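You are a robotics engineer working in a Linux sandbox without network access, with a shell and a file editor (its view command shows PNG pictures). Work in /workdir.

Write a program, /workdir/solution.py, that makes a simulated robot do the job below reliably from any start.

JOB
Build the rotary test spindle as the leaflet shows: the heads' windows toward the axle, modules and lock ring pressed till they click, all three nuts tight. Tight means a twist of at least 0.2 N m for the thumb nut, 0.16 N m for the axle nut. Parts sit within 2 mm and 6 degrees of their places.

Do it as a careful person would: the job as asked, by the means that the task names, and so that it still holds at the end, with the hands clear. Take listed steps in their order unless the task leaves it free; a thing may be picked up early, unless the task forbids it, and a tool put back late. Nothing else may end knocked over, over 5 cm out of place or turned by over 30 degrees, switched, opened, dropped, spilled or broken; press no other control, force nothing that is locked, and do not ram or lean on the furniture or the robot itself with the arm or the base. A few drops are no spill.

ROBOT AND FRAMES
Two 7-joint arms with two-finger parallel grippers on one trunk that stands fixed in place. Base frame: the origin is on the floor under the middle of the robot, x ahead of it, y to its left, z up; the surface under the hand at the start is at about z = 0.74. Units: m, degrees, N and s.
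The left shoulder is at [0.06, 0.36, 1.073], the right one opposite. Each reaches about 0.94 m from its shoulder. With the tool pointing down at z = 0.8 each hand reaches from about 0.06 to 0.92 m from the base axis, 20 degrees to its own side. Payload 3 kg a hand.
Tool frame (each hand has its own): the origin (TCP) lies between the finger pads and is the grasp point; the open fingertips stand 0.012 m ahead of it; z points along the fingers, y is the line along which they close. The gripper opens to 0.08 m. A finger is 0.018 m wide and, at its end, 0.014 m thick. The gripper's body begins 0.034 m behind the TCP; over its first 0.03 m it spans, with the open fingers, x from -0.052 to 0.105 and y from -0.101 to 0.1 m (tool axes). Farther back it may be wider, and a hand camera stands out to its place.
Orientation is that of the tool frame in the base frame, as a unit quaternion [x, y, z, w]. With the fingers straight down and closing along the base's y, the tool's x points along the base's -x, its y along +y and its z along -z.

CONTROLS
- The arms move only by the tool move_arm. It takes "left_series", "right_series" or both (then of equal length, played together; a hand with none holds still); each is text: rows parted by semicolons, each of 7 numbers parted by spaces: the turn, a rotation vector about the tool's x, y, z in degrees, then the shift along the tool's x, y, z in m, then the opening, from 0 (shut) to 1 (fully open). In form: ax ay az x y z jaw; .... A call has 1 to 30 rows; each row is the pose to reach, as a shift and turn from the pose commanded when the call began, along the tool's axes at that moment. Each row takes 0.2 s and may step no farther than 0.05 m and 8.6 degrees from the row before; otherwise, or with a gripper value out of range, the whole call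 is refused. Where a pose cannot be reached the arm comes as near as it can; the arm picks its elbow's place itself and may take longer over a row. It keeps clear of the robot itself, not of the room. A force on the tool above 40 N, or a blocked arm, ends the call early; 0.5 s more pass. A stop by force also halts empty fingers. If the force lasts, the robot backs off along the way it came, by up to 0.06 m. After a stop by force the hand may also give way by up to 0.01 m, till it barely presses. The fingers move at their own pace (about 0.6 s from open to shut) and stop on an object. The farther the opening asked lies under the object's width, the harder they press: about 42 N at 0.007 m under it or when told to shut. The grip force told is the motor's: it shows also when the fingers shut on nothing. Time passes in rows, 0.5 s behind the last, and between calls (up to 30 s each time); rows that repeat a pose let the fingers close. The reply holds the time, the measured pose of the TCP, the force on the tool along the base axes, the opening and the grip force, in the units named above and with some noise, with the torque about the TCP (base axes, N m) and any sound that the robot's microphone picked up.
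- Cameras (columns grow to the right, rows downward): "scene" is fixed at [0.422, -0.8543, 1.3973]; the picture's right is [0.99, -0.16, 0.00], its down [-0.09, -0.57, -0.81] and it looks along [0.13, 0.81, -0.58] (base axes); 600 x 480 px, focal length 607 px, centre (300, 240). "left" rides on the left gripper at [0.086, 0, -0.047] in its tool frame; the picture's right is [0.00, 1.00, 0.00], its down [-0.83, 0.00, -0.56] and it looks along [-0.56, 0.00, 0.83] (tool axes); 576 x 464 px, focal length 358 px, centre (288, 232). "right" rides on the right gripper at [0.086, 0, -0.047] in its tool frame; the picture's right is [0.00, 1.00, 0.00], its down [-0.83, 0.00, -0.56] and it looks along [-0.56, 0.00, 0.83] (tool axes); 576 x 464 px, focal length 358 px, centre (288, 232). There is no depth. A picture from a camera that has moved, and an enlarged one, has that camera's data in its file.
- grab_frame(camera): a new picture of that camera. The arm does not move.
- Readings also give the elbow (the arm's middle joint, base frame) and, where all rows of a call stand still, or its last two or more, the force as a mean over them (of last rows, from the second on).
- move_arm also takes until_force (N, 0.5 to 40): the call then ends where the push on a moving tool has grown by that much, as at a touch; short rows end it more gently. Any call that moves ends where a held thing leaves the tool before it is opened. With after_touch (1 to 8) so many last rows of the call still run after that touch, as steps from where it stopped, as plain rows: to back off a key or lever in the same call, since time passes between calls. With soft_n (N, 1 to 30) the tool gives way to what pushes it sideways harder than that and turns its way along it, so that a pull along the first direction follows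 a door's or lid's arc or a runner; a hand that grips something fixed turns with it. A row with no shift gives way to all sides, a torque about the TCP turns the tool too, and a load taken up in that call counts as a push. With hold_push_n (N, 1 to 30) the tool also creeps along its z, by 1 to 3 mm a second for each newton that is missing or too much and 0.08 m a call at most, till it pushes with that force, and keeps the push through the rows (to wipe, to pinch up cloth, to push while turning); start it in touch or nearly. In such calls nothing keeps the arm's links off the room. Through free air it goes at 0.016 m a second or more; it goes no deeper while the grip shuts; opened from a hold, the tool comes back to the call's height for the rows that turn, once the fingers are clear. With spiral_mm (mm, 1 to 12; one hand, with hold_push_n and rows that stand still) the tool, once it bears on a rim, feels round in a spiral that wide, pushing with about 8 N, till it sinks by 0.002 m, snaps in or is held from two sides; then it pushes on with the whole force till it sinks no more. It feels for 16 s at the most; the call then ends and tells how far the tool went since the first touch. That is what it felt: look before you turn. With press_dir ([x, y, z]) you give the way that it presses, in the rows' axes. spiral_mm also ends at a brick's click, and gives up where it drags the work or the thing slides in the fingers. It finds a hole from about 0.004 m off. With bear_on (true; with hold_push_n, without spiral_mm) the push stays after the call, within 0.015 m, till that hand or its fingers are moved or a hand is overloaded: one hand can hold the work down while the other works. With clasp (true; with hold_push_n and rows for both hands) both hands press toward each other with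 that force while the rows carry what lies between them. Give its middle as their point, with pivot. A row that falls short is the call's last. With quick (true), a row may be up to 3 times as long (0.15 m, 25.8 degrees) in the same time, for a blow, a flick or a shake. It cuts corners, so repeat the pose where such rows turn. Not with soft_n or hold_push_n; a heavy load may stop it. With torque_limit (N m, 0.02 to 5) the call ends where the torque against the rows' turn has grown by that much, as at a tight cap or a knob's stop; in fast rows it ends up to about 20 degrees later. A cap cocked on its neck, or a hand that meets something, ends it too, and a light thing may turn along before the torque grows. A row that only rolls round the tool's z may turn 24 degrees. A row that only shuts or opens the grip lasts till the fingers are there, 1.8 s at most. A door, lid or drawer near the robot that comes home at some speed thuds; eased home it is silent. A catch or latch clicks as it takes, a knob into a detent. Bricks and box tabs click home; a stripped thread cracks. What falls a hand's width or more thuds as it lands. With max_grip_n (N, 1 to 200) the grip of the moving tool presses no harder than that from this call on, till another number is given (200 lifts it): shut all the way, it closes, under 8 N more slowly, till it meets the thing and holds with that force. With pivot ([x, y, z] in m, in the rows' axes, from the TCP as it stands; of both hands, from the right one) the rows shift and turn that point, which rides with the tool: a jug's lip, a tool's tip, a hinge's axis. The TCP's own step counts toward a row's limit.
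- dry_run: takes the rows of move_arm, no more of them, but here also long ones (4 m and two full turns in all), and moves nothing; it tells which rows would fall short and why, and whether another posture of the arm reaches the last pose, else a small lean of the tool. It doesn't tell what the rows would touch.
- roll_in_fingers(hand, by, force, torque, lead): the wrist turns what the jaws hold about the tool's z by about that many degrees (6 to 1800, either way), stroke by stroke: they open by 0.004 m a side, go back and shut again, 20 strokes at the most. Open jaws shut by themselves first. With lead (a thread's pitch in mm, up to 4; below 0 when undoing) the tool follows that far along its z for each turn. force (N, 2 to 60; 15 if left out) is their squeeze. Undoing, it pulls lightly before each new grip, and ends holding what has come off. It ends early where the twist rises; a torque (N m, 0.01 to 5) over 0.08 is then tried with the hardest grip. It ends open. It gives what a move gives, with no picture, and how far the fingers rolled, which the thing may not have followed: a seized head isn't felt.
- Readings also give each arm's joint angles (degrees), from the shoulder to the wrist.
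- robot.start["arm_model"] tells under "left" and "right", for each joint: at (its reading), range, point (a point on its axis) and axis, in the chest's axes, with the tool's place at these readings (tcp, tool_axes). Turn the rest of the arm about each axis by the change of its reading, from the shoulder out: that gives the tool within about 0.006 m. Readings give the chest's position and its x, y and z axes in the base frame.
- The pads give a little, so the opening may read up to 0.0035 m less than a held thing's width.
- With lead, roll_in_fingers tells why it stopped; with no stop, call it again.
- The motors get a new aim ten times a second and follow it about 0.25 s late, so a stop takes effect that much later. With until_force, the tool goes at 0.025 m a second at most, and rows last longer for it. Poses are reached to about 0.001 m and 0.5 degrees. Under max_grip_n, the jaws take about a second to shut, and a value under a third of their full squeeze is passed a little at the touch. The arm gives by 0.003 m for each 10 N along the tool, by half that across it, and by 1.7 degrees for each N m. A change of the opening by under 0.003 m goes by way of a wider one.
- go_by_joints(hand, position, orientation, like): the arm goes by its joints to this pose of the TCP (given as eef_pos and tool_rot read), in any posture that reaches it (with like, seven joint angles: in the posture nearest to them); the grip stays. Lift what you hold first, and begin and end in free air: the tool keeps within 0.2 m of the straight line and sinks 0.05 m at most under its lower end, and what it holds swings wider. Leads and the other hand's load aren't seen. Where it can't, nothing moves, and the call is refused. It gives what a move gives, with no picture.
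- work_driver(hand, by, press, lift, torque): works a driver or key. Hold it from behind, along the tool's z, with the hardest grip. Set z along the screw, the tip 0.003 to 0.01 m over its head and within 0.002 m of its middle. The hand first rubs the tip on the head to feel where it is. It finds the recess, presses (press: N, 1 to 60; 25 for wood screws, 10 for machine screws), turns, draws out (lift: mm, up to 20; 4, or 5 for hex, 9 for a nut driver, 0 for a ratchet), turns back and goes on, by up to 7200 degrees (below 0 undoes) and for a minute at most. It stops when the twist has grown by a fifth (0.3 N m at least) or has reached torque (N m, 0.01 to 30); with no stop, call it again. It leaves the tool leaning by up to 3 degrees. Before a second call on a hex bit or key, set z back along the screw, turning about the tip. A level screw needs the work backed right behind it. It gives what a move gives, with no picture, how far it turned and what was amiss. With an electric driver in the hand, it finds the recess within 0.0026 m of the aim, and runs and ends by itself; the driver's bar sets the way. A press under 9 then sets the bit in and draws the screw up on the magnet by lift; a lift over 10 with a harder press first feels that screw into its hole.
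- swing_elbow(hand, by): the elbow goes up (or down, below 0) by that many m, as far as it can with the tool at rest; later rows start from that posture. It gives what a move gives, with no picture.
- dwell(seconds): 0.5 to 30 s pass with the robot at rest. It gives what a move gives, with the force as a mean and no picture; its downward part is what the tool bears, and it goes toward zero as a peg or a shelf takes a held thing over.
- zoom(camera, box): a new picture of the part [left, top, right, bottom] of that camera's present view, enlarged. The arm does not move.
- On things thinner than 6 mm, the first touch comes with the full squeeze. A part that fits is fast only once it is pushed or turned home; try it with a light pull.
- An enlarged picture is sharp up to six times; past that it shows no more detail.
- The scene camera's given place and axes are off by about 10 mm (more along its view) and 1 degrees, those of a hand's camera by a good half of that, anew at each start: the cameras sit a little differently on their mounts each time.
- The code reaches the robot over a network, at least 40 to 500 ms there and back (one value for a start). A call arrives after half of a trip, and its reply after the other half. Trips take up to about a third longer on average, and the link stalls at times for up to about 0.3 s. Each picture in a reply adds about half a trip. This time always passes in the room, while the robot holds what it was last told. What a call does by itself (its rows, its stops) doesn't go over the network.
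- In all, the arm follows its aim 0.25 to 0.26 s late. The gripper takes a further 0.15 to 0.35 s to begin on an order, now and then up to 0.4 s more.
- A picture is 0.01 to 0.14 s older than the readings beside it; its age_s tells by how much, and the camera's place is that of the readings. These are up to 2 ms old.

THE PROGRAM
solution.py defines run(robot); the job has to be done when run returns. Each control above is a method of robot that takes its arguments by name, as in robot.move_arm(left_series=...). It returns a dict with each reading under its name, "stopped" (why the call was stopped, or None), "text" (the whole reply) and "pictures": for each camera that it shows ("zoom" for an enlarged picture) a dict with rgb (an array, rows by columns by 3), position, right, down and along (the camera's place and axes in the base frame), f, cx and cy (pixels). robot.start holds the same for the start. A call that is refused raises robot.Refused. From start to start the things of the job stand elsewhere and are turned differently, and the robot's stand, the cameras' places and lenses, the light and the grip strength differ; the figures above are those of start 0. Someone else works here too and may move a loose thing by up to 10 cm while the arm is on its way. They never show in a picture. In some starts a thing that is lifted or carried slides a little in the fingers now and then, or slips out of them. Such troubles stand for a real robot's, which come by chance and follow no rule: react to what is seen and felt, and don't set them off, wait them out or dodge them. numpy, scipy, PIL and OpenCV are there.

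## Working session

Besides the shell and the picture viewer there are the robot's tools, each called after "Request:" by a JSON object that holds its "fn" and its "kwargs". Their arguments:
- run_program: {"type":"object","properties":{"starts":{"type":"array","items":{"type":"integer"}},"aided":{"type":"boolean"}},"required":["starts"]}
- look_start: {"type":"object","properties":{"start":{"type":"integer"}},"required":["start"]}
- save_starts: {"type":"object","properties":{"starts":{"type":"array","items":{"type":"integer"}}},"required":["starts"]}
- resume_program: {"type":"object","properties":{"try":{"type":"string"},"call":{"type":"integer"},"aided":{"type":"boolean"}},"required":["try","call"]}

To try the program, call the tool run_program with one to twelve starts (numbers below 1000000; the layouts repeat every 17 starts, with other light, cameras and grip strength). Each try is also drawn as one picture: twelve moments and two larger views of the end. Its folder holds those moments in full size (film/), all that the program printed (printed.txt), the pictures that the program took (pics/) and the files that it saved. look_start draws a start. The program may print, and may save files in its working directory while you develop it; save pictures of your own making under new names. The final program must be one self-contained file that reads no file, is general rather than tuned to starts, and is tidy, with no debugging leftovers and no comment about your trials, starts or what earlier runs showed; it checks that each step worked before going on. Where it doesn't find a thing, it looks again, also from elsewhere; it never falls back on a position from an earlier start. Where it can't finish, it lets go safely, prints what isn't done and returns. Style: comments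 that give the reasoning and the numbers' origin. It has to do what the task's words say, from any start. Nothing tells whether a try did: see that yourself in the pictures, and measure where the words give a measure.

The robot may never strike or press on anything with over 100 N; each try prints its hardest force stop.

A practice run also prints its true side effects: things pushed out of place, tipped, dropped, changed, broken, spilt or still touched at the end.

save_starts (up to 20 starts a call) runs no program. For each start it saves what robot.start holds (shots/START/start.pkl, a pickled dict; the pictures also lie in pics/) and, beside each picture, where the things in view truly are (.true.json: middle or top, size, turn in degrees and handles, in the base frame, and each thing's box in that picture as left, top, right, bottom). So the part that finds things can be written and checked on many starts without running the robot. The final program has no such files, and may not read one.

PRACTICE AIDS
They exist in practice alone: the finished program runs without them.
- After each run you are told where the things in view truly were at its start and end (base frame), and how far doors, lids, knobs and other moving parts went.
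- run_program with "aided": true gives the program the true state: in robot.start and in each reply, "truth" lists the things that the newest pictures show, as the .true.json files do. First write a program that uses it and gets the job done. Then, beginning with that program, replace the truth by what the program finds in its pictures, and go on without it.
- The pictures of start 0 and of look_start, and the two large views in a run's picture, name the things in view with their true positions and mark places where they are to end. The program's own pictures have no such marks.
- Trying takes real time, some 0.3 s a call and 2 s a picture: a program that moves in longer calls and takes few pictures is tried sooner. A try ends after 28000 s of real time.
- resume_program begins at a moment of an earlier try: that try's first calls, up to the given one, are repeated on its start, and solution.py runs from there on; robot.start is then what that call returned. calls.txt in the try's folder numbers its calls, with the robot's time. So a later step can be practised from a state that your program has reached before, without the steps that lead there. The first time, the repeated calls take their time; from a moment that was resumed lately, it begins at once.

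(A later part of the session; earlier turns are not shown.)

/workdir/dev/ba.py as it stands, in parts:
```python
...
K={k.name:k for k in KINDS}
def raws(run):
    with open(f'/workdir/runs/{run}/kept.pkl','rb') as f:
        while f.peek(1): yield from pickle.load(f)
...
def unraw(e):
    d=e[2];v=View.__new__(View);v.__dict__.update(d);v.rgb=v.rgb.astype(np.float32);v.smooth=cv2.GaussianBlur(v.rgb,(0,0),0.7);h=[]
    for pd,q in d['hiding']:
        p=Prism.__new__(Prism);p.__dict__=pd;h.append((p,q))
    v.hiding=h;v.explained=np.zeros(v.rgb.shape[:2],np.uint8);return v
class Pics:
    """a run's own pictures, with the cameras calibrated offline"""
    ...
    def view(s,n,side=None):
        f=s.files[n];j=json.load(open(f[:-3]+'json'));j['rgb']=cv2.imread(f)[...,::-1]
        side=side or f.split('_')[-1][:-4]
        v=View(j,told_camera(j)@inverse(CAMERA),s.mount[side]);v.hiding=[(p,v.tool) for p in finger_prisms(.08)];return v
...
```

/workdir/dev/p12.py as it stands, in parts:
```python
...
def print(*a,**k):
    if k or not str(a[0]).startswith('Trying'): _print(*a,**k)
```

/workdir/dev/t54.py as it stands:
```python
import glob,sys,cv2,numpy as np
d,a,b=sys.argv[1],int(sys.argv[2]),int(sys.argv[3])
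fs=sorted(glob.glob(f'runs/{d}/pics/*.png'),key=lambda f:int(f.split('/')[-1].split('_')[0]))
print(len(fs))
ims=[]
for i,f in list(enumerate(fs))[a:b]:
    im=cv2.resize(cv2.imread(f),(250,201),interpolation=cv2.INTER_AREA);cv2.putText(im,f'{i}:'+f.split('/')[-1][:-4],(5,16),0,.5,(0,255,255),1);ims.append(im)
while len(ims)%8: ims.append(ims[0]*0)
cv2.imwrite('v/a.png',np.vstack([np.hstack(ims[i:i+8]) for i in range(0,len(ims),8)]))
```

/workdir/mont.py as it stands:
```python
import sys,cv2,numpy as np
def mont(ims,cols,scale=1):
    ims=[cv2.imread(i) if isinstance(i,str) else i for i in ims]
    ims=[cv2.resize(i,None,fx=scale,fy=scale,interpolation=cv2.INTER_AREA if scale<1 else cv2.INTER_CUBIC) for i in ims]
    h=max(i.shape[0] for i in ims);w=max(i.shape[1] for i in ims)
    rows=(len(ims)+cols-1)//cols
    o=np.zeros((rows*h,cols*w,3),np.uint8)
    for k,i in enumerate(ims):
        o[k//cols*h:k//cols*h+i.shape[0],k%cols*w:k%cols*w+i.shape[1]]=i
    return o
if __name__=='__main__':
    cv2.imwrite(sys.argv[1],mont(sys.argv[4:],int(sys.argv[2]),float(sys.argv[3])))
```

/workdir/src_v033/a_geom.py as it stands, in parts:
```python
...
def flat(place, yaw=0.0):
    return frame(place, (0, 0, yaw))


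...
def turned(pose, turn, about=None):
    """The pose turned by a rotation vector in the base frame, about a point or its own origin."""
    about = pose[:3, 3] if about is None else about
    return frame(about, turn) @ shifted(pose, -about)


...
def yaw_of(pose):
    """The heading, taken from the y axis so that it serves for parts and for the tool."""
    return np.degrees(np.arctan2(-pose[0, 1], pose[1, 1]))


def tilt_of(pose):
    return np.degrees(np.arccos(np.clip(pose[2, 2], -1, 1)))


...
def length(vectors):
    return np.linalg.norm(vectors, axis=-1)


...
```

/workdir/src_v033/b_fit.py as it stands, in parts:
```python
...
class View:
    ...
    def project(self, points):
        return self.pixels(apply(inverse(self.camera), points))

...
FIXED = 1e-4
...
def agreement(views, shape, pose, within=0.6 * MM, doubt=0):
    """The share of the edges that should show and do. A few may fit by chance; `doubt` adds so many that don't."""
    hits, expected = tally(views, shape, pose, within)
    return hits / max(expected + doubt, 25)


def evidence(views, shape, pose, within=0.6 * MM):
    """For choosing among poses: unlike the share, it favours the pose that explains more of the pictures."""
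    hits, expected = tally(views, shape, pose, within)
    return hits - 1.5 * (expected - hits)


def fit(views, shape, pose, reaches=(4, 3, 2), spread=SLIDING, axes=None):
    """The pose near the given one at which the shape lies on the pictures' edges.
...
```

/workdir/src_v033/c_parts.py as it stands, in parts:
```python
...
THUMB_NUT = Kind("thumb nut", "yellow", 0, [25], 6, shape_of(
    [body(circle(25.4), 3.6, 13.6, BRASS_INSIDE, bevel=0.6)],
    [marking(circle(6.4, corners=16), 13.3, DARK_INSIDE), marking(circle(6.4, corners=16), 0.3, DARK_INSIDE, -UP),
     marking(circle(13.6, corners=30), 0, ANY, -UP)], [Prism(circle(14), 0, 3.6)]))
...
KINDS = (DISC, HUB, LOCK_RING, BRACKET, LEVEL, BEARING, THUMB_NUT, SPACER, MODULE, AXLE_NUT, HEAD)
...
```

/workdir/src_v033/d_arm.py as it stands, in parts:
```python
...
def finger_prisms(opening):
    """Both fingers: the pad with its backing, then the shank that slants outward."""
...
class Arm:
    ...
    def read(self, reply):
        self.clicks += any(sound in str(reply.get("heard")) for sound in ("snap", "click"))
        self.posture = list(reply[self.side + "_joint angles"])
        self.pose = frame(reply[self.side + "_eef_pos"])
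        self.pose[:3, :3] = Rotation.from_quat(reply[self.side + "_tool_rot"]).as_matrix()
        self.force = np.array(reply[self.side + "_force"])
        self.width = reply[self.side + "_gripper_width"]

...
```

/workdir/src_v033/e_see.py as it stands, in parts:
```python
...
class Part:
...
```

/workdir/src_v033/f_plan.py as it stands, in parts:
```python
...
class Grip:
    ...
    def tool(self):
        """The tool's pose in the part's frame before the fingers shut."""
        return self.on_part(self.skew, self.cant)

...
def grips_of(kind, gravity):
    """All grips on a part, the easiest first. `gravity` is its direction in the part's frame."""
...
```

View /workdir/v/a.png

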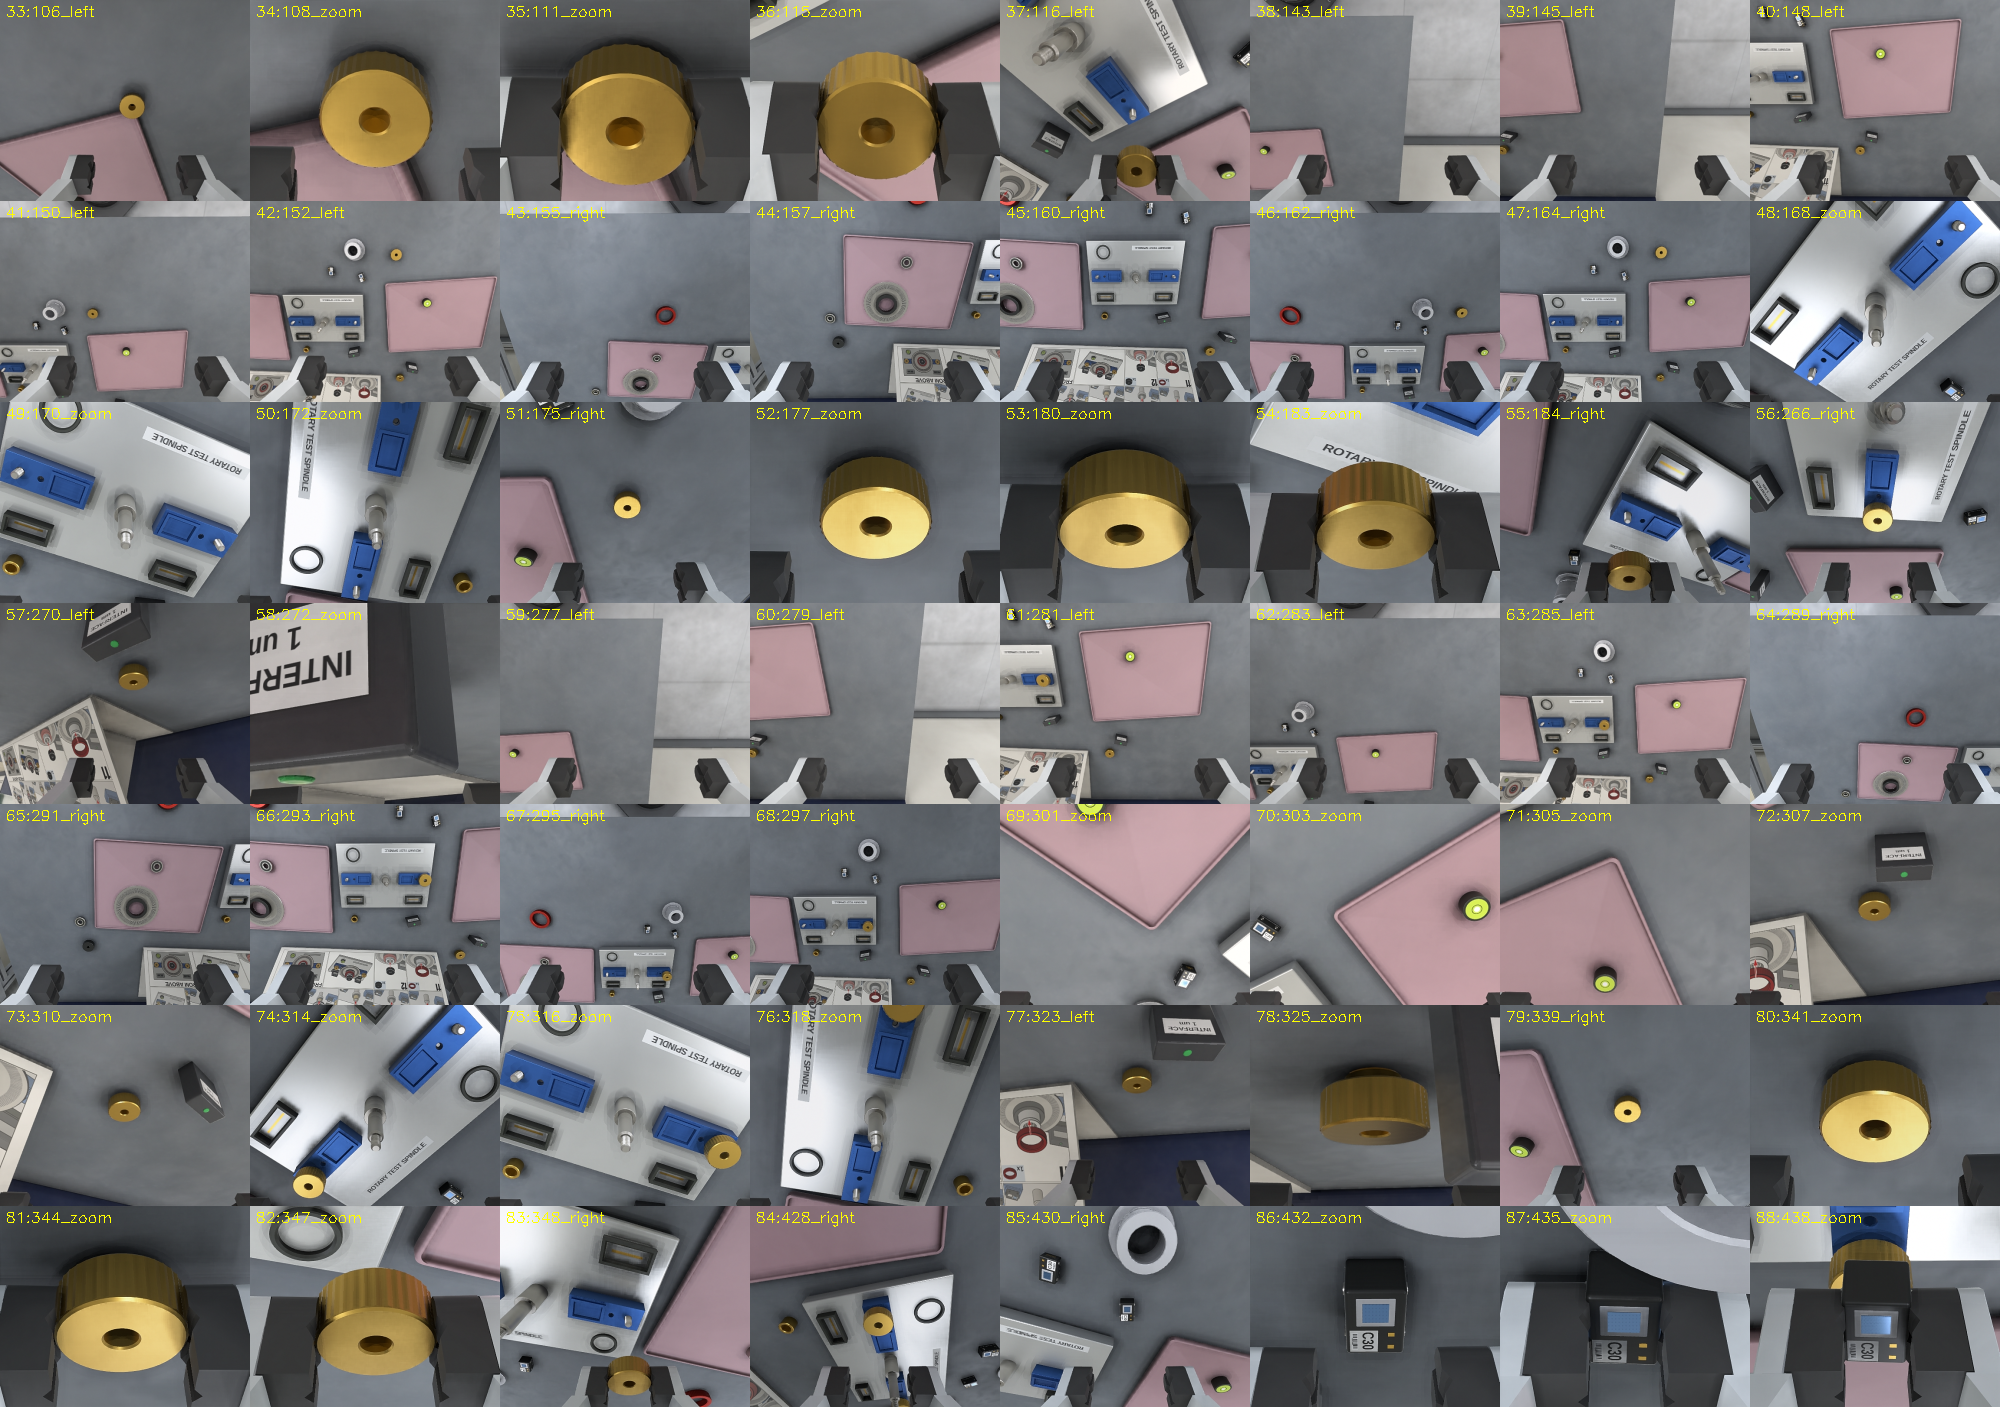

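```bash
cd /workdir; sed -n '/^class View/,$p' src/b_fit.py
```

```text
class View:
    """A hand camera's picture, with the pose of the tool that carried the camera."""

    def __init__(self, picture, tool, mount):
        self.rgb = np.asarray(picture["rgb"], np.float32)
        self.smooth = cv2.GaussianBlur(self.rgb, (0, 0), 0.7)
        self.f = float(picture["f"])
        # The given centre counts from the picture's corner, array indices from a pixel's middle.
        self.centre = np.array([picture["cx"], picture["cy"]]) - 0.5
        self.size = np.array(self.rgb.shape[1::-1])
        self.tool, self.camera = tool, tool @ mount
        self.hiding = []
        self.explained = np.zeros(self.rgb.shape[:2], np.uint8)

    def mounted(self, mount):
        self.camera = self.tool @ mount
        return self

    def behind(self, solids):
        """The same view, knowing that these solids are in the way too."""
        view = copy.copy(self)
        view.hiding = self.hiding + solids
        return view

    def hidden(self, points, grown=0.0):
        """Which of these points lie behind something that is known to be in the way."""
        hidden = np.zeros(len(points), bool)
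        for prism, pose in self.hiding:
            back = inverse(pose)
            hidden |= prism.hides(apply(back, points), apply(back, self.camera[:3, 3]), grown)
        return hidden

    def unhidden(self, points):
        return points[~self.hidden(points)]

    def explain(self, solids):
        """Marks the pixels that show these known solids, so that a search passes them over."""
        for prism, pose in solids:
            seen = apply(inverse(self.camera) @ pose, prism.corners)
            if seen[:, 2].min() > 0.02 and not prism.sheet:
                hull = cv2.convexHull(np.rint(self.pixels(seen)).astype(np.int32))
                cv2.fillConvexPoly(self.explained, hull, 1)
                cv2.polylines(self.explained, [hull], True, 1, 5)

    def changes(self, earlier, z):
        """A mask of what an earlier picture from the same place did not show, and one of its explained pixels."""
        grid = np.moveaxis(np.indices(self.rgb.shape[:2])[::-1], 0, -1)
        pixels = earlier.project(self.on_plane(grid, z)).astype(np.float32)
        old = earlier.colours(pixels)
        old *= np.median(self.smooth / (old + 1), axis=(0, 1))      # the exposure may differ
        near = np.ones((7, 7), np.uint8)                            # so may the place, by a few pixels
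        excess = np.maximum(self.smooth - 1.1 * cv2.dilate(old, near), 0.9 * cv2.erode(old, near) - self.smooth)
        return excess.max(axis=2) > 8, cv2.remap(earlier.explained, pixels, None, cv2.INTER_NEAREST) > 0

    def pixels(self, seen):
        """Pixels of points in the camera's own frame."""
        return seen[..., :2] / np.maximum(seen[..., 2:], 1e-3) * self.f + self.centre

    def project(self, points):
        return self.pixels(apply(inverse(self.camera), points))

    def on_plane(self, pixels, z):
        """Where the rays through these pixels meet the level plane at z."""
        slopes = (np.asarray(pixels, float) - self.centre) / self.f
        rays = slopes @ self.camera[:3, :2].T + self.camera[:3, 2]
        return self.camera[:3, 3] + rays * (z - self.camera[2, 3]) / np.minimum(rays[..., 2:], -1e-3)

    def shows(self, pixels, border=2.0):
        return np.all((pixels > border) & (pixels < self.size - 1 - border), axis=-1)

    def colours(self, pixels):
        """Colours at a grid (rows by columns by 2) of pixel places."""
        return cv2.remap(self.smooth, pixels.astype(np.float32), None, cv2.INTER_LINEAR,
                         borderMode=cv2.BORDER_REPLICATE)


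# ------------------------------------------------------------------------- shapes

def circle(diameter, x=0.0, y=0.0, corners=60):
    """Outlines are in mm and run counter-clockwise."""
    angles = np.arange(corners) * 2 * np.pi / corners
    return np.column_stack([x + diameter / 2 * np.cos(angles), y + diameter / 2 * np.sin(angles)])


def rectangle(long, wide, x=0.0, y=0.0):
    return np.array([[1, 1], [-1, 1], [-1, -1], [1, -1]]) * [long / 2, wide / 2] + [x, y]


def side_normals(outline):
    sides = unit(np.roll(outline, -1, axis=0) - outline)
    return np.column_stack([sides[:, 1], -sides[:, 0]])


def widened(outline, by):
    after = side_normals(outline)
    before = np.roll(after, 1, axis=0)
    return outline + by * (before + after) / (1 + np.sum(before * after, axis=1))[:, None]


def along_outline(outline):
    """Sample points and outward normals: a circle's own corners, or 14 on each straight side."""
    normals = side_normals(outline)
    if len(outline) > 8:
        return outline, unit(normals + np.roll(normals, 1, axis=0))
    shares = np.linspace(0.1, 0.9, 14)[None, :, None]
    points = outline[:, None] + shares * (np.roll(outline, -1, axis=0) - outline)[:, None]
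    return points.reshape(-1, 2), np.repeat(normals, shares.size, axis=0)


def with_z(points, z):
    return np.column_stack([points, np.broadcast_to(z, len(points))]).astype(float)


class Prism:
    """A convex outline drawn out from one height to another (mm), perhaps with a hole through it."""

    def __init__(self, outline, low, high, hole=None):
        self.outline = outline[::max(1, len(outline) // 20)] * MM
        self.low, self.high = low * MM, high * MM
        self.sheet = high - low < 1.8       # the disc's blade, which is a background to other things
        self.sides = self.half_planes(self.outline)
        self.hole = None if hole is None else self.half_planes(hole * MM)
        self.corners = np.concatenate([with_z(self.outline, z) for z in (self.low, self.high)])
        self.middle = self.corners.mean(axis=0)
        self.radius = length(self.corners - self.middle).max()

    @staticmethod
    def half_planes(outline):
        normals = side_normals(outline)
        return normals, np.sum(normals * outline, axis=1)

    def hides(self, points, eye, grown):
        """Which sight lines from points to the eye (all in the prism's frame) pass through it."""
        normals, offsets = self.sides
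        normals = np.vstack([with_z(normals, 0), UP, -UP])
        offsets = np.r_[offsets, self.high, -self.low] + grown
        rays = eye - points
        rate = rays @ normals.T
        rate[np.abs(rate) < 1e-12] = 1e-12
        crossing = (offsets - points @ normals.T) / rate
        enter = np.maximum(np.where(rate < 0, crossing, 0).max(axis=1), 0)
        leave = np.minimum(np.where(rate > 0, crossing, 1).min(axis=1), 1)
        hidden = enter < leave
        if self.hole is not None:
            normals, offsets = self.hole
            ends = [(points + share[:, None] * rays)[:, :2] @ normals.T < offsets - grown
                    for share in (enter, leave)]
            hidden &= ~np.all(ends, axis=(0, 2))
        return hidden

    def distance(self, points):
        """How far points are outside the farthest face; negative inside."""
        normals, offsets = self.sides
        beside = (points[:, :2] @ normals.T - offsets).max(axis=1)
        return np.maximum(beside, np.maximum(points[:, 2] - self.high, self.low - points[:, 2]))


def clearance(points, solids, enough=0.02):
    """The least distance from the points to the solids (pairs of prism and pose), up to `enough`."""
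    low, high = points.min(axis=0), points.max(axis=0)
    for prism, pose in solids:
        middle = apply(pose, prism.middle)
        if length(np.clip(middle, low, high) - middle) < prism.radius + enough:
            enough = min(enough, prism.distance(apply(inverse(pose), points)).min())
    return enough


# How the colour changes on crossing an edge outward, as weights on red, green and blue.
ANY = (0, 0, 0)
DARK_INSIDE = (0.58, 0.58, 0.58)
LIGHT_INSIDE = (-0.58, -0.58, -0.58)

# An edge sample is a row of six vectors. Its second face is zero where the edge shows whenever
# the first face does; otherwise it is used only as an outline, with just one face toward the eye.
POINT, TANGENT, OUTWARD, FACE, SECOND_FACE, CHANGE = range(6)


def edge_samples(points, tangent, outward, face, second_face, change):
    columns = (points * MM, tangent, outward, face, second_face, change)
    return np.stack([np.broadcast_to(column, points.shape) for column in columns], axis=1).astype(float)


def marking(outline, z, change, face=UP):
    """The border of a patch on a level face."""
    points, normals = along_outline(outline)
    outward = with_z(normals, 0)
    return edge_samples(with_z(points, z), np.cross(UP, outward), outward, face, 0, change)


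def rim(outline, z, change, face=UP, hole=False):
    """Where a level face meets an upright wall, used where it stands against the background."""
    points, normals = along_outline(outline)
    wall = with_z(-normals if hole else normals, 0)
    return edge_samples(with_z(points, z), np.cross(UP, wall), wall + face, face, wall, change)


def uprights(outline, low, high, change, count=6):
    """The upright lines of a wall, of which those at its left and right end show."""
    after = np.repeat(with_z(side_normals(outline), 0), count, axis=0)
    before = np.roll(after, count, axis=0)
    heights = np.tile(low + (high - low) * np.linspace(0.15, 0.85, count), len(outline))
    points = with_z(np.repeat(outline, count, axis=0), heights)
    return edge_samples(points, UP, before + after, before, after, change)


def silhouette(outline, low, high, change, hole=None, bevel=0.0):
    """All that may outline a prism. Of a bevelled rim the middle of the bevel is taken."""
    edges = [uprights(outline, low, high, change)]
    for z, face in ((high - bevel / 2, UP), (low + bevel / 2, -UP)):
        edges.append(rim(widened(outline, -bevel / 2), z, change, face))
        if hole is not None:
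            edges.append(rim(widened(hole, bevel / 2), z, change, face, hole=True))
    return np.concatenate(edges)


def moved(edges, pose):
    edges = edges.copy()
    edges[:, :CHANGE] = edges[:, :CHANGE] @ pose[:3, :3].T
    edges[:, POINT] += pose[:3, 3]
    return edges


class Shape:
    """What a thing shows (edges) and what it fills (prisms)."""

    def __init__(self, edges, prisms):
        self.edges = np.concatenate(edges)
        self.prisms = prisms
        points = self.edges[:, POINT]
        self.middle = (points.min(axis=0) + points.max(axis=0)) / 2
        self.radius = length(points - self.middle).max()

    def solids(self, pose):
        return [(prism, pose) for prism in self.prisms]

    def visible(self, view, pose, clipped=True):
        """The edge samples that face the camera, lie in the picture and are not hidden."""
        eye = apply(inverse(pose), view.camera[:3, 3])
        sight = unit(eye - self.edges[:, POINT])
        first, second = (np.sum(sight * self.edges[:, k], axis=1) for k in (FACE, SECOND_FACE))
        # Seen from under 15 degrees, markings merge with the outline.
        edges = self.edges[np.where(self.edges[:, SECOND_FACE].any(axis=1), first * second < 0, first > 0.25)]
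        if clipped:
            edges = edges[view.shows(view.project(apply(pose, edges[:, POINT])), 4)]
        # Own prisms are shrunk, since the edges lie on them; others are grown to keep off their edges.
        # An outline with more of the same thing behind it doesn't show either.
        for prism in self.prisms:
            outline = edges[:, SECOND_FACE].any(axis=1, keepdims=True) & (not prism.sheet)
            edges = edges[~prism.hides(edges[:, POINT] + outline * (edges[:, POINT] - eye), eye, -0.6 * MM)]
        return edges[~view.hidden(apply(pose, edges[:, POINT]), 0.8 * MM)] if len(edges) else edges


# ------------------------------------------------------------------------- fitting shapes to pictures

GRAIN = 3.0     # grey levels a pixel; a weaker edge may be the camera's grain


class Match:
    """The picture's strongest fitting edge within `reach` pixels across each visible edge sample."""

    STEP = 0.5      # pixels between colour samples

    def __init__(self, view, shape, pose, reach):
        edges = shape.visible(view, pose)
        self.view, self.expected = view, len(edges)
        self.points, self.normals, self.found = np.zeros((0, 3)), np.zeros((0, 2)), np.zeros((0, 2))
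        if not len(edges):
            return
        at, ahead, outside = (view.project(apply(pose, edges[:, POINT] + step))
                              for step in (0, 0.1 * MM * edges[:, TANGENT], 0.1 * MM * edges[:, OUTWARD]))
        tangents = unit(ahead - at)
        normals = tangents[:, ::-1] * [1, -1]
        normals *= np.where(np.sum(normals * (outside - at), axis=1) < 0, -1, 1)[:, None]
        count = int(reach / self.STEP) + 2
        steps = np.arange(-count, count + 1) * self.STEP
        line = at[:, None] + steps[None, :, None] * normals[:, None]
        colours = sum(view.colours(line + aside * tangents[:, None]) for aside in (-1.2, 0, 1.2)) / 3
        slope = (colours[:, 2:] - colours[:, :-2]) / (2 * self.STEP)
        change = edges[:, None, CHANGE]
        strength = np.where(change.any(axis=2), np.sum(slope * change, axis=2), length(slope))
        left, middle, right = strength[:, :-2], strength[:, 1:-1], strength[:, 2:]
        steps = steps[2:-2]
        peaks = np.where((middle >= left) & (middle > right), middle, 0)
        best = np.arange(len(at)), np.argmax(peaks * np.exp(-(steps / reach) ** 2), axis=1)
        bend = np.minimum(left[best] - 2 * middle[best] + right[best], -1e-6)
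        offset = steps[best[1]] + self.STEP * 0.5 * (left[best] - right[best]) / bend
        kept = peaks[best] > GRAIN
        self.points, self.normals = edges[kept, POINT], normals[kept]
        self.found = (at + offset[:, None] * normals)[kept]

    def misses(self, pose, camera=None):
        """Pixels between the found edges and the shape at this pose."""
        camera = self.view.camera if camera is None else camera
        pixels = self.view.pixels(apply(inverse(camera) @ pose, self.points))
        return np.sum((pixels - self.found) * self.normals, axis=1)


def robust_step(misses, start, scale, spread):
    """The small changes (mm, degrees) near `start` that best cancel `misses`, ignoring stray edges.

    `spread` is how large each change is expected to be; it steadies what the picture leaves open.
    """
    now = misses(start)
    slopes = np.column_stack([(misses(start + 0.01 * step) - now) / 0.01 for step in np.eye(len(start))])
    at_zero = now - slopes @ start
    stiffness = np.diag(np.broadcast_to(scale / np.asarray(spread, float), len(start)) ** 2)
    change = start
    for width in (4 * scale, 2 * scale, scale, scale, scale):
        weighted = slopes.T / (1 + ((at_zero + slopes @ change) / width) ** 2) ** 2
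        change = -np.linalg.solve(weighted @ slopes + stiffness, weighted @ at_zero)
    return change


def nudge(change):
    """The small motion for three shifts in mm and three turns in degrees."""
    return frame(np.asarray(change[:3]) * MM, change[3:])


# Expected changes of a thing that lies flat: it shifts and turns on its support, nothing else.
FIXED = 1e-4
SLIDING = (20, 20, FIXED, FIXED, FIXED, 20)


def tally(views, shape, pose, within=0.6 * MM):
    """How many of the shape's edge samples the pictures show, and how many they should."""
    hits = expected = 0
    for view in views:
        tolerance = max(1.0, within * view.f / apart(pose, view.camera))
        match = Match(view, shape, pose, 2 * tolerance)
        hits += np.sum(np.abs(match.misses(pose)) < tolerance)
        expected += match.expected
    return hits, expected


def agreement(views, shape, pose, within=0.6 * MM, doubt=0):
    """The share of the edges that should show and do. A few may fit by chance; `doubt` adds so many that don't."""
    hits, expected = tally(views, shape, pose, within)
    return hits / max(expected + doubt, 25)


def evidence(views, shape, pose, within=0.6 * MM):
    """For choosing among poses: unlike the share, it favours the pose that explains more of the pictures."""
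    hits, expected = tally(views, shape, pose, within)
    return hits - 1.5 * (expected - hits)


def fit(views, shape, pose, reaches=(4, 3, 2), spread=SLIDING, axes=None):
    """The pose near the given one at which the shape lies on the pictures' edges.

    The changes are counted along and about `axes`, by default the base's, through the thing.
    """
    axes = frame(pose[:3, 3]) if axes is None else axes
    fixed = inverse(axes) @ pose
    change = np.zeros(6)
    for reach in reaches:
        matches = [Match(view, shape, pose, reach) for view in views]

        def misses(trial):
            there = axes @ nudge(trial) @ fixed
            return np.concatenate([match.misses(there) for match in matches])

        change = robust_step(misses, change, reach / 3, spread)
        pose = axes @ nudge(change) @ fixed
    return pose


class TopView:
    """A picture laid flat on the level plane through `middle`: rows run along x, columns along y."""

    def __init__(self, view, middle, radius, cell):
        self.view, self.cell, self.z = view, cell, middle[2]
        count = int(np.ceil(radius / cell))
        self.corner = np.asarray(middle[:2]) - count * cell
        self.points = self.place(np.moveaxis(np.indices((2 * count + 1,) * 2), 0, -1))
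        pixels = view.project(self.points)
        self.seen = view.shows(pixels)
        self.seen &= cv2.remap(view.explained, pixels.astype(np.float32), None, cv2.INTER_NEAREST) == 0
        # Where a cell spans several pixels they are averaged first.
        span = cell * view.f / length(middle - view.camera[:3, 3])
        picture = cv2.GaussianBlur(view.rgb, (0, 0), max(0.4 * span, 0.3))
        self.rgb = cv2.remap(picture, pixels.astype(np.float32), None, cv2.INTER_LINEAR,
                             borderMode=cv2.BORDER_REPLICATE)
        self.fields = {}

    def place(self, cells):
        level = self.corner + np.asarray(cells) * self.cell
        return np.concatenate([level, np.full(level.shape[:-1] + (1,), self.z)], axis=-1)

    def cells(self, points):
        """Where points off the plane appear on it."""
        return (self.view.on_plane(self.view.project(points), self.z)[:, :2] - self.corner) / self.cell

    def directions(self, change):
        """The way that this colour change runs, as complex numbers of size 1 at clear edges.

        For a change of either sign the angle is doubled, which makes opposite ways the same.
        """
        if change not in self.fields:
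            shade = cv2.GaussianBlur(self.rgb @ np.float32(change if any(change) else DARK_INSIDE), (0, 0), 0.7)
            along_x, along_y = np.gradient(shade)
            field = (along_x + 1j * along_y) * self.seen
            field /= np.sqrt(np.abs(field) ** 2 + 6.0 ** 2)
            self.fields[change] = field if any(change) else field ** 2
        return self.fields[change]


def sweep(view, shape, poses, radius, cell):
    """Slides each pose (all at about one place) up to `radius` over the plane; gives the best score and pose."""
    middle = apply(poses[0], shape.middle)
    top = TopView(view, middle, radius + 2 * shape.radius, cell)
    steps = int(radius / cell)
    best = (-1.0, poses[0])
    for pose in poses:
        edges = moved(shape.visible(view, pose, clipped=False), pose)
        edges = edges[::max(1, len(edges) // 70)]
        if not len(edges):
            continue
        at, ahead, outside = (top.cells(edges[:, POINT] + step) @ [1, 1j]
                              for step in (0, 0.1 * MM * edges[:, TANGENT], 0.1 * MM * edges[:, OUTWARD]))
        normals = 1j * np.exp(1j * np.angle(ahead - at))
        normals *= np.where((np.conj(normals) * (outside - at)).real < 0, -1, 1)
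        firsts = np.rint(np.column_stack([at.real, at.imag])).astype(int) - steps
        firsts = np.clip(firsts, 0, len(top.rgb) - 2 * steps - 1)
        total = np.zeros((2 * steps + 1,) * 2, np.complex64)
        for (row, column), normal, change in zip(firsts, normals, map(tuple, edges[:, CHANGE])):
            weight = np.complex64(np.conj(normal if any(change) else normal ** 2))
            total += weight * top.directions(change)[row:row + len(total), column:column + len(total)]
        peak = np.unravel_index(np.argmax(total.real), total.shape)
        score = total.real[peak] / max(len(edges), 25)
        if score > best[0]:
            best = (score, shifted(pose, np.r_[(np.array(peak) - steps) * cell, 0]))
    return best
```

```bash
cd /workdir; ls -d runs/02[3-5]* runs/032* | tr '\n' ' '; ls runs/*/kept.pkl | wc -l; for d in runs/0[23]*_start{5,13,22,30,39}; do [ -f $d/log.txt ] && { echo $d; grep -a -A3 "seen thumb" $d/log.txt | grep -a "held\|TROUBLE\|STAGE" | cut -c1-150 | head -5; }; done; df -h . | tail -1
```

```text
runs/023_start0 runs/023_start1 runs/023_start16 runs/023_start3 runs/023_start4 runs/023_start9 runs/024_start17 runs/024_start20 runs/024_start21 runs/024_start22 runs/024_start23 runs/024_start24 runs/024_start28 runs/024_start29 runs/024_start30 runs/024_start31 runs/024_start36 runs/024_start52 runs/025_start17 runs/025_start20 runs/025_start21 runs/025_start22 runs/025_start23 runs/025_start24 runs/025_start29 runs/025_start30 runs/025_start36 runs/025_start52 runs/032_start34 runs/032_start37 runs/032_start38 runs/032_start39 runs/032_start40 runs/032_start41 runs/032_start42 runs/032_start43 runs/032_start44 runs/032_start45 73
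runs/024_start22
   # TROUBLE the thumb nut is not where it was
runs/025_start22
runs/024_start30
runs/025_start30
   # TROUBLE the thumb nut is not where it was
runs/026_start30
   # TROUBLE the thumb nut is not where it was
   # TROUBLE the thumb nut is not where it was
runs/032_start39
   # TROUBLE the thumb nut is not where it was
/dev/vda        252G   19G   63G  24% /
```

```bash
cd /workdir; cat > dev/t55.py <<'EOF'
exec(open('/workdir/dev/ba.py').read())
out=[]
for d in sorted(glob.glob('runs/02[3456]_*')+glob.glob('runs/032_*')):
    try:
        for e in raws(d[5:]):
            if e[1] in('shut','carried'): out.append((d[5:],e))
    except Exception as x: print(d,x)
for k,tag in enumerate(('shut','carried')):
    with open(f'v/{tag}.pkl','wb') as f:
        for o in out:
            if o[1][1]==tag: pickle.dump(o,f)
print(len(out))
EOF
python3 dev/t55.py; ls -la v/shut.pkl; cat > dev/t56.py <<'EOF'
exec(open('/workdir/dev/ba.py').read())
def loads(fn):
    with open(fn,'rb') as f:
        while f.peek(1): yield pickle.load(f)
def tipped(v,kind,pose):
    axes=flat(Part(kind,pose).middle,yaw_of(v.tool))
    poses=[fit([v],kind.shape,turned(pose,axes[:3,1]*t,axes[:3,3]),(16,10,6,4,3),(2,0.3,2,FIXED,10,FIXED),axes) for t in (-24,-12,12,24)]
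    return max(poses,key=lambda p:evidence([v],kind.shape,p))
if __name__=='__main__':
  R=[]
  for i,(run,e) in enumerate(loads('v/shut.pkl')):
    v=unraw(e);kind=K[e[3]];pose=e[4]
    p=tipped(v,kind,pose)
    R.append((i,run,e[0],kind.name,tilt_of(p),agreement([v],kind.shape,pose),agreement([v],kind.shape,p),(p-pose)[2,3]*1e3))
  pickle.dump(R,open('v/R.pkl','wb'))
  for k in KINDS:
    a=np.array([r[4:] for r in R if r[3]==k.name])
    print(k.name,len(a),'agree min/5%%/med %.2f %.2f %.2f'%(a[:,1].min(),*np.percentile(a[:,1],[5,50])),'tilt med/90/max %.1f %.1f %.1f'%(*np.percentile(a[:,0],[50,90]),a[:,0].max()),'gain max %.2f'%(a[:,2]-a[:,1]).max())
  for r in R:
    if r[4]>5 and r[6]>r[5]+.04 or r[6]>r[5]+.12: print(r[:4],np.array(r[4:]))
EOF
time timeout 560 python3 dev/t56.py
```

```text
runs/024_start17 [Errno 2] No such file or directory: '/workdir/runs/024_start17/kept.pkl'
runs/024_start20 [Errno 2] No such file or directory: '/workdir/runs/024_start20/kept.pkl'
runs/024_start21 [Errno 2] No such file or directory: '/workdir/runs/024_start21/kept.pkl'
runs/024_start22 [Errno 2] No such file or directory: '/workdir/runs/024_start22/kept.pkl'
runs/024_start24 [Errno 2] No such file or directory: '/workdir/runs/024_start24/kept.pkl'
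runs/024_start28 [Errno 2] No such file or directory: '/workdir/runs/024_start28/kept.pkl'
runs/024_start29 [Errno 2] No such file or directory: '/workdir/runs/024_start29/kept.pkl'
runs/024_start30 [Errno 2] No such file or directory: '/workdir/runs/024_start30/kept.pkl'
runs/024_start36 [Errno 2] No such file or directory: '/workdir/runs/024_start36/kept.pkl'
runs/024_start52 [Errno 2] No such file or directory: '/workdir/runs/024_start52/kept.pkl'
1027
-rw-r--r-- 1 agent agent 474166272 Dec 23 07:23 v/shut.pkl
code disc 32 agree min/5%/med 0.62 0.68 0.84 tilt med/90/max 0.2 5.3 7.3 gain max 0.13
spindle hub 36 agree min/5%/med 0.59 0.71 0.88 tilt med/90/max 7.4 12.9 18.2 gain max 0.33
lock ring 26 agree min/5%/med 0.50 0.62 0.95 tilt med/90/max 2.1 5.9 6.6 gain max 0.18
head bracket 87 agree min/5%/med 0.24 0.77 0.96 tilt med/90/max 0.3 4.5 26.6 gain max 0.23
bubble level 37 agree min/5%/med 0.78 0.84 0.98 tilt med/90/max 0.2 5.9 9.4 gain max 0.05
ball bearing 67 agree min/5%/med 0.53 0.96 0.98 tilt med/90/max 0.1 0.5 24.0 gain max 0.01
thumb nut 84 agree min/5%/med 0.88 0.90 0.98 tilt med/90/max 0.6 0.7 1.0 gain max 0.02
bearing spacer 37 agree min/5%/med 0.32 0.45 0.96 tilt med/90/max 0.9 5.3 19.6 gain max 0.60
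interface module 78 agree min/5%/med 0.62 0.77 0.94 tilt med/90/max 1.0 3.0 27.7 gain max 0.23
axle nut 28 agree min/5%/med 0.56 0.76 0.90 tilt med/90/max 0.6 1.5 14.6 gain max 0.16
read head 76 agree min/5%/med 0.53 0.62 0.90 tilt med/90/max 5.7 10.7 17.7 gain max 0.31
(12, '023_start4', 451, 'code disc') [0.018 0.701 0.829 0.211]
(22, '024_start31', 49, 'head bracket') [0.103 0.812 1.    0.849]
(45, '025_start17', 395, 'read head') [9.523 0.598 0.82  1.199]
(48, '025_start17', 487, 'interface module') [ 0.462  0.852  0.981 -0.847]
(66, '025_start20', 385, 'read head') [6.204 0.526 0.747 1.34 ]
(75, '025_start20', 749, 'spindle hub') [10.711  0.593  0.696  1.166]
(126, '025_start23', 330, 'read head') [10.597  0.656  0.876  1.551]
(143, '025_start24', 237, 'read head') [6.832 0.587 0.784 1.17 ]
(155, '025_start24', 615, 'lock ring') [1.447 0.812 0.989 0.048]
(158, '025_start29', 68, 'head bracket') [0.407 0.85  0.973 0.245]
(187, '025_start30', 519, 'read head') [11.121  0.789  0.856  1.973]
(209, '025_start36', 425, 'interface module') [12.547  0.767  0.923 -1.284]
(238, '026_start19', 438, 'interface module') [1.128 0.656 0.816 1.752]
(239, '026_start19', 460, 'interface module') [ 6.58   0.811  0.973 -1.803]
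(248, '026_start19', 781, 'axle nut') [0.537 0.562 0.719 0.754]
(296, '026_start27', 401, 'read head') [ 8.933  0.696  0.866 -0.449]
(298, '026_start27', 441, 'interface module') [ 3.014  0.767  0.967 -2.211]
(299, '026_start27', 464, 'interface module') [ 3.008  0.867  1.    -1.869]
(318, '026_start28', 445, 'read head') [15.087  0.675  0.742 -0.153]
(333, '026_start30', 68, 'head bracket') [0.365 0.865 0.991 0.258]
(338, '026_start30', 381, 'read head') [11.389  0.634  0.831  1.741]
(341, '026_start30', 449, 'interface module') [ 0.08   0.714  0.941 -1.015]
(390, '026_start33', 68, 'head bracket') [0.44  0.848 1.    0.804]
(405, '026_start33', 558, 'spindle hub') [4.551 0.853 1.    1.316]
(457, '032_start38', 331, 'read head') [8.261 0.903 0.947 0.304]
(486, '032_start40', 308, 'read head') [10.241  0.563  0.872  1.593]
(497, '032_start41', 85, 'head bracket') [0.001 0.774 1.    0.513]
(513, '032_start41', 960, 'spindle hub') [4.691 0.761 1.    1.252]
(520, '032_start42', 116, 'head bracket') [0.139 0.825 1.    0.724]
(540, '032_start43', 623, 'bearing spacer') [1.397 0.382 0.982 0.79 ]
(547, '032_start44', 180, 'head bracket') [0.17  0.865 1.    0.498]
(560, '032_start44', 863, 'bearing spacer') [3.104 0.463 0.796 0.039]
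(564, '032_start44', 1105, 'spindle hub') [4.42  0.672 1.    1.011]
(582, '032_start45', 972, 'bearing spacer') [ 5.471  0.895  0.966 -1.403]
real	0m25.114s
user	0m24.549s
sys	0m0.684s
```

```bash
cd /workdir; cat > dev/t57.py <<'EOF'
__name__='x'
exec(open('/workdir/dev/t56.py').read())
kind=THUMB_NUT
g=grips_of(kind,(0,0,-1))[0]
ims=[]
for run in('036_start115','036_start132','033_start107'):
    P=Pics(run);side=None
    for n in sorted(P.files):
        f=P.files[n]
        if 'zoom' not in f: side=f.split('_')[-1][:-4];continue
        if n>480: break
        v=P.view(n,side);v.hiding=[(p,v.tool) for p in finger_prisms(.023)]
        pose=v.tool@g.held
        if tilt_of(pose)>2: continue
        q=v.project(Part(kind,pose).middle)
        if length(q-v.size/2)>40: continue
        r,gg,b=v.smooth[180:280,230:340].mean((0,1))
        if not(gg>1.2*b and r>1.2*b): continue
        axes=flat(pose[:3,3],yaw_of(v.tool))
        pose=fit([v],kind.shape,pose,(10,6,4,3),(1,0.3,FIXED,FIXED,FIXED,FIXED),axes)
        p=tipped(v,kind,pose)
        print(run,n,side,'z %.3f tilt %.1f agree %.2f -> %.2f'%(pose[2,3],tilt_of(p),agreement([v],kind.shape,pose),agreement([v],kind.shape,p)))
for fn in('shut','carried'):
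  for run,e in loads(f'v/{fn}.pkl'):
    if 'nut' not in e[3]: continue
    v=unraw(e);kind=K[e[3]];pose=e[4];p=tipped(v,kind,pose)
    if tilt_of(p)>3: print(fn,run,e[0],kind.name,'tilt %.1f agree %.2f -> %.2f'%(tilt_of(p),agreement([v],kind.shape,pose),agreement([v],kind.shape,p)))
EOF
python3 dev/t57.py
```

```text
036_start115 111 left z 0.740 tilt 16.3 agree 0.46 -> 0.95
036_start115 115 left z 0.812 tilt 16.2 agree 0.45 -> 1.00
036_start115 180 right z 0.740 tilt 0.5 agree 0.91 -> 0.91
036_start115 183 right z 0.812 tilt 0.5 agree 0.98 -> 0.98
036_start115 344 right z 0.740 tilt 0.5 agree 0.91 -> 0.91
036_start115 347 right z 0.813 tilt 0.1 agree 1.00 -> 0.98
036_start115 474 right z 0.742 tilt 17.4 agree 0.12 -> 0.23
036_start115 477 right z 0.792 tilt 19.6 agree 0.25 -> 0.32
036_start132 216 left z 0.739 tilt 1.7 agree 0.63 -> 0.66
036_start132 219 left z 0.812 tilt 17.9 agree 0.46 -> 0.86
036_start132 278 right z 0.740 tilt 0.6 agree 0.87 -> 0.87
036_start132 281 right z 0.812 tilt 0.8 agree 0.98 -> 1.00
036_start132 440 right z 0.740 tilt 0.5 agree 0.88 -> 0.88
036_start132 443 right z 0.812 tilt 0.6 agree 0.98 -> 0.98
033_start107 312 right z 0.774 tilt 0.3 agree 0.93 -> 0.93
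shut 026_start27 683 axle nut tilt 14.6 agree 0.86 -> 0.71
```

```bash
cd /workdir; python3 dev/t54.py 033_start107 36 100
```

```text
168
```

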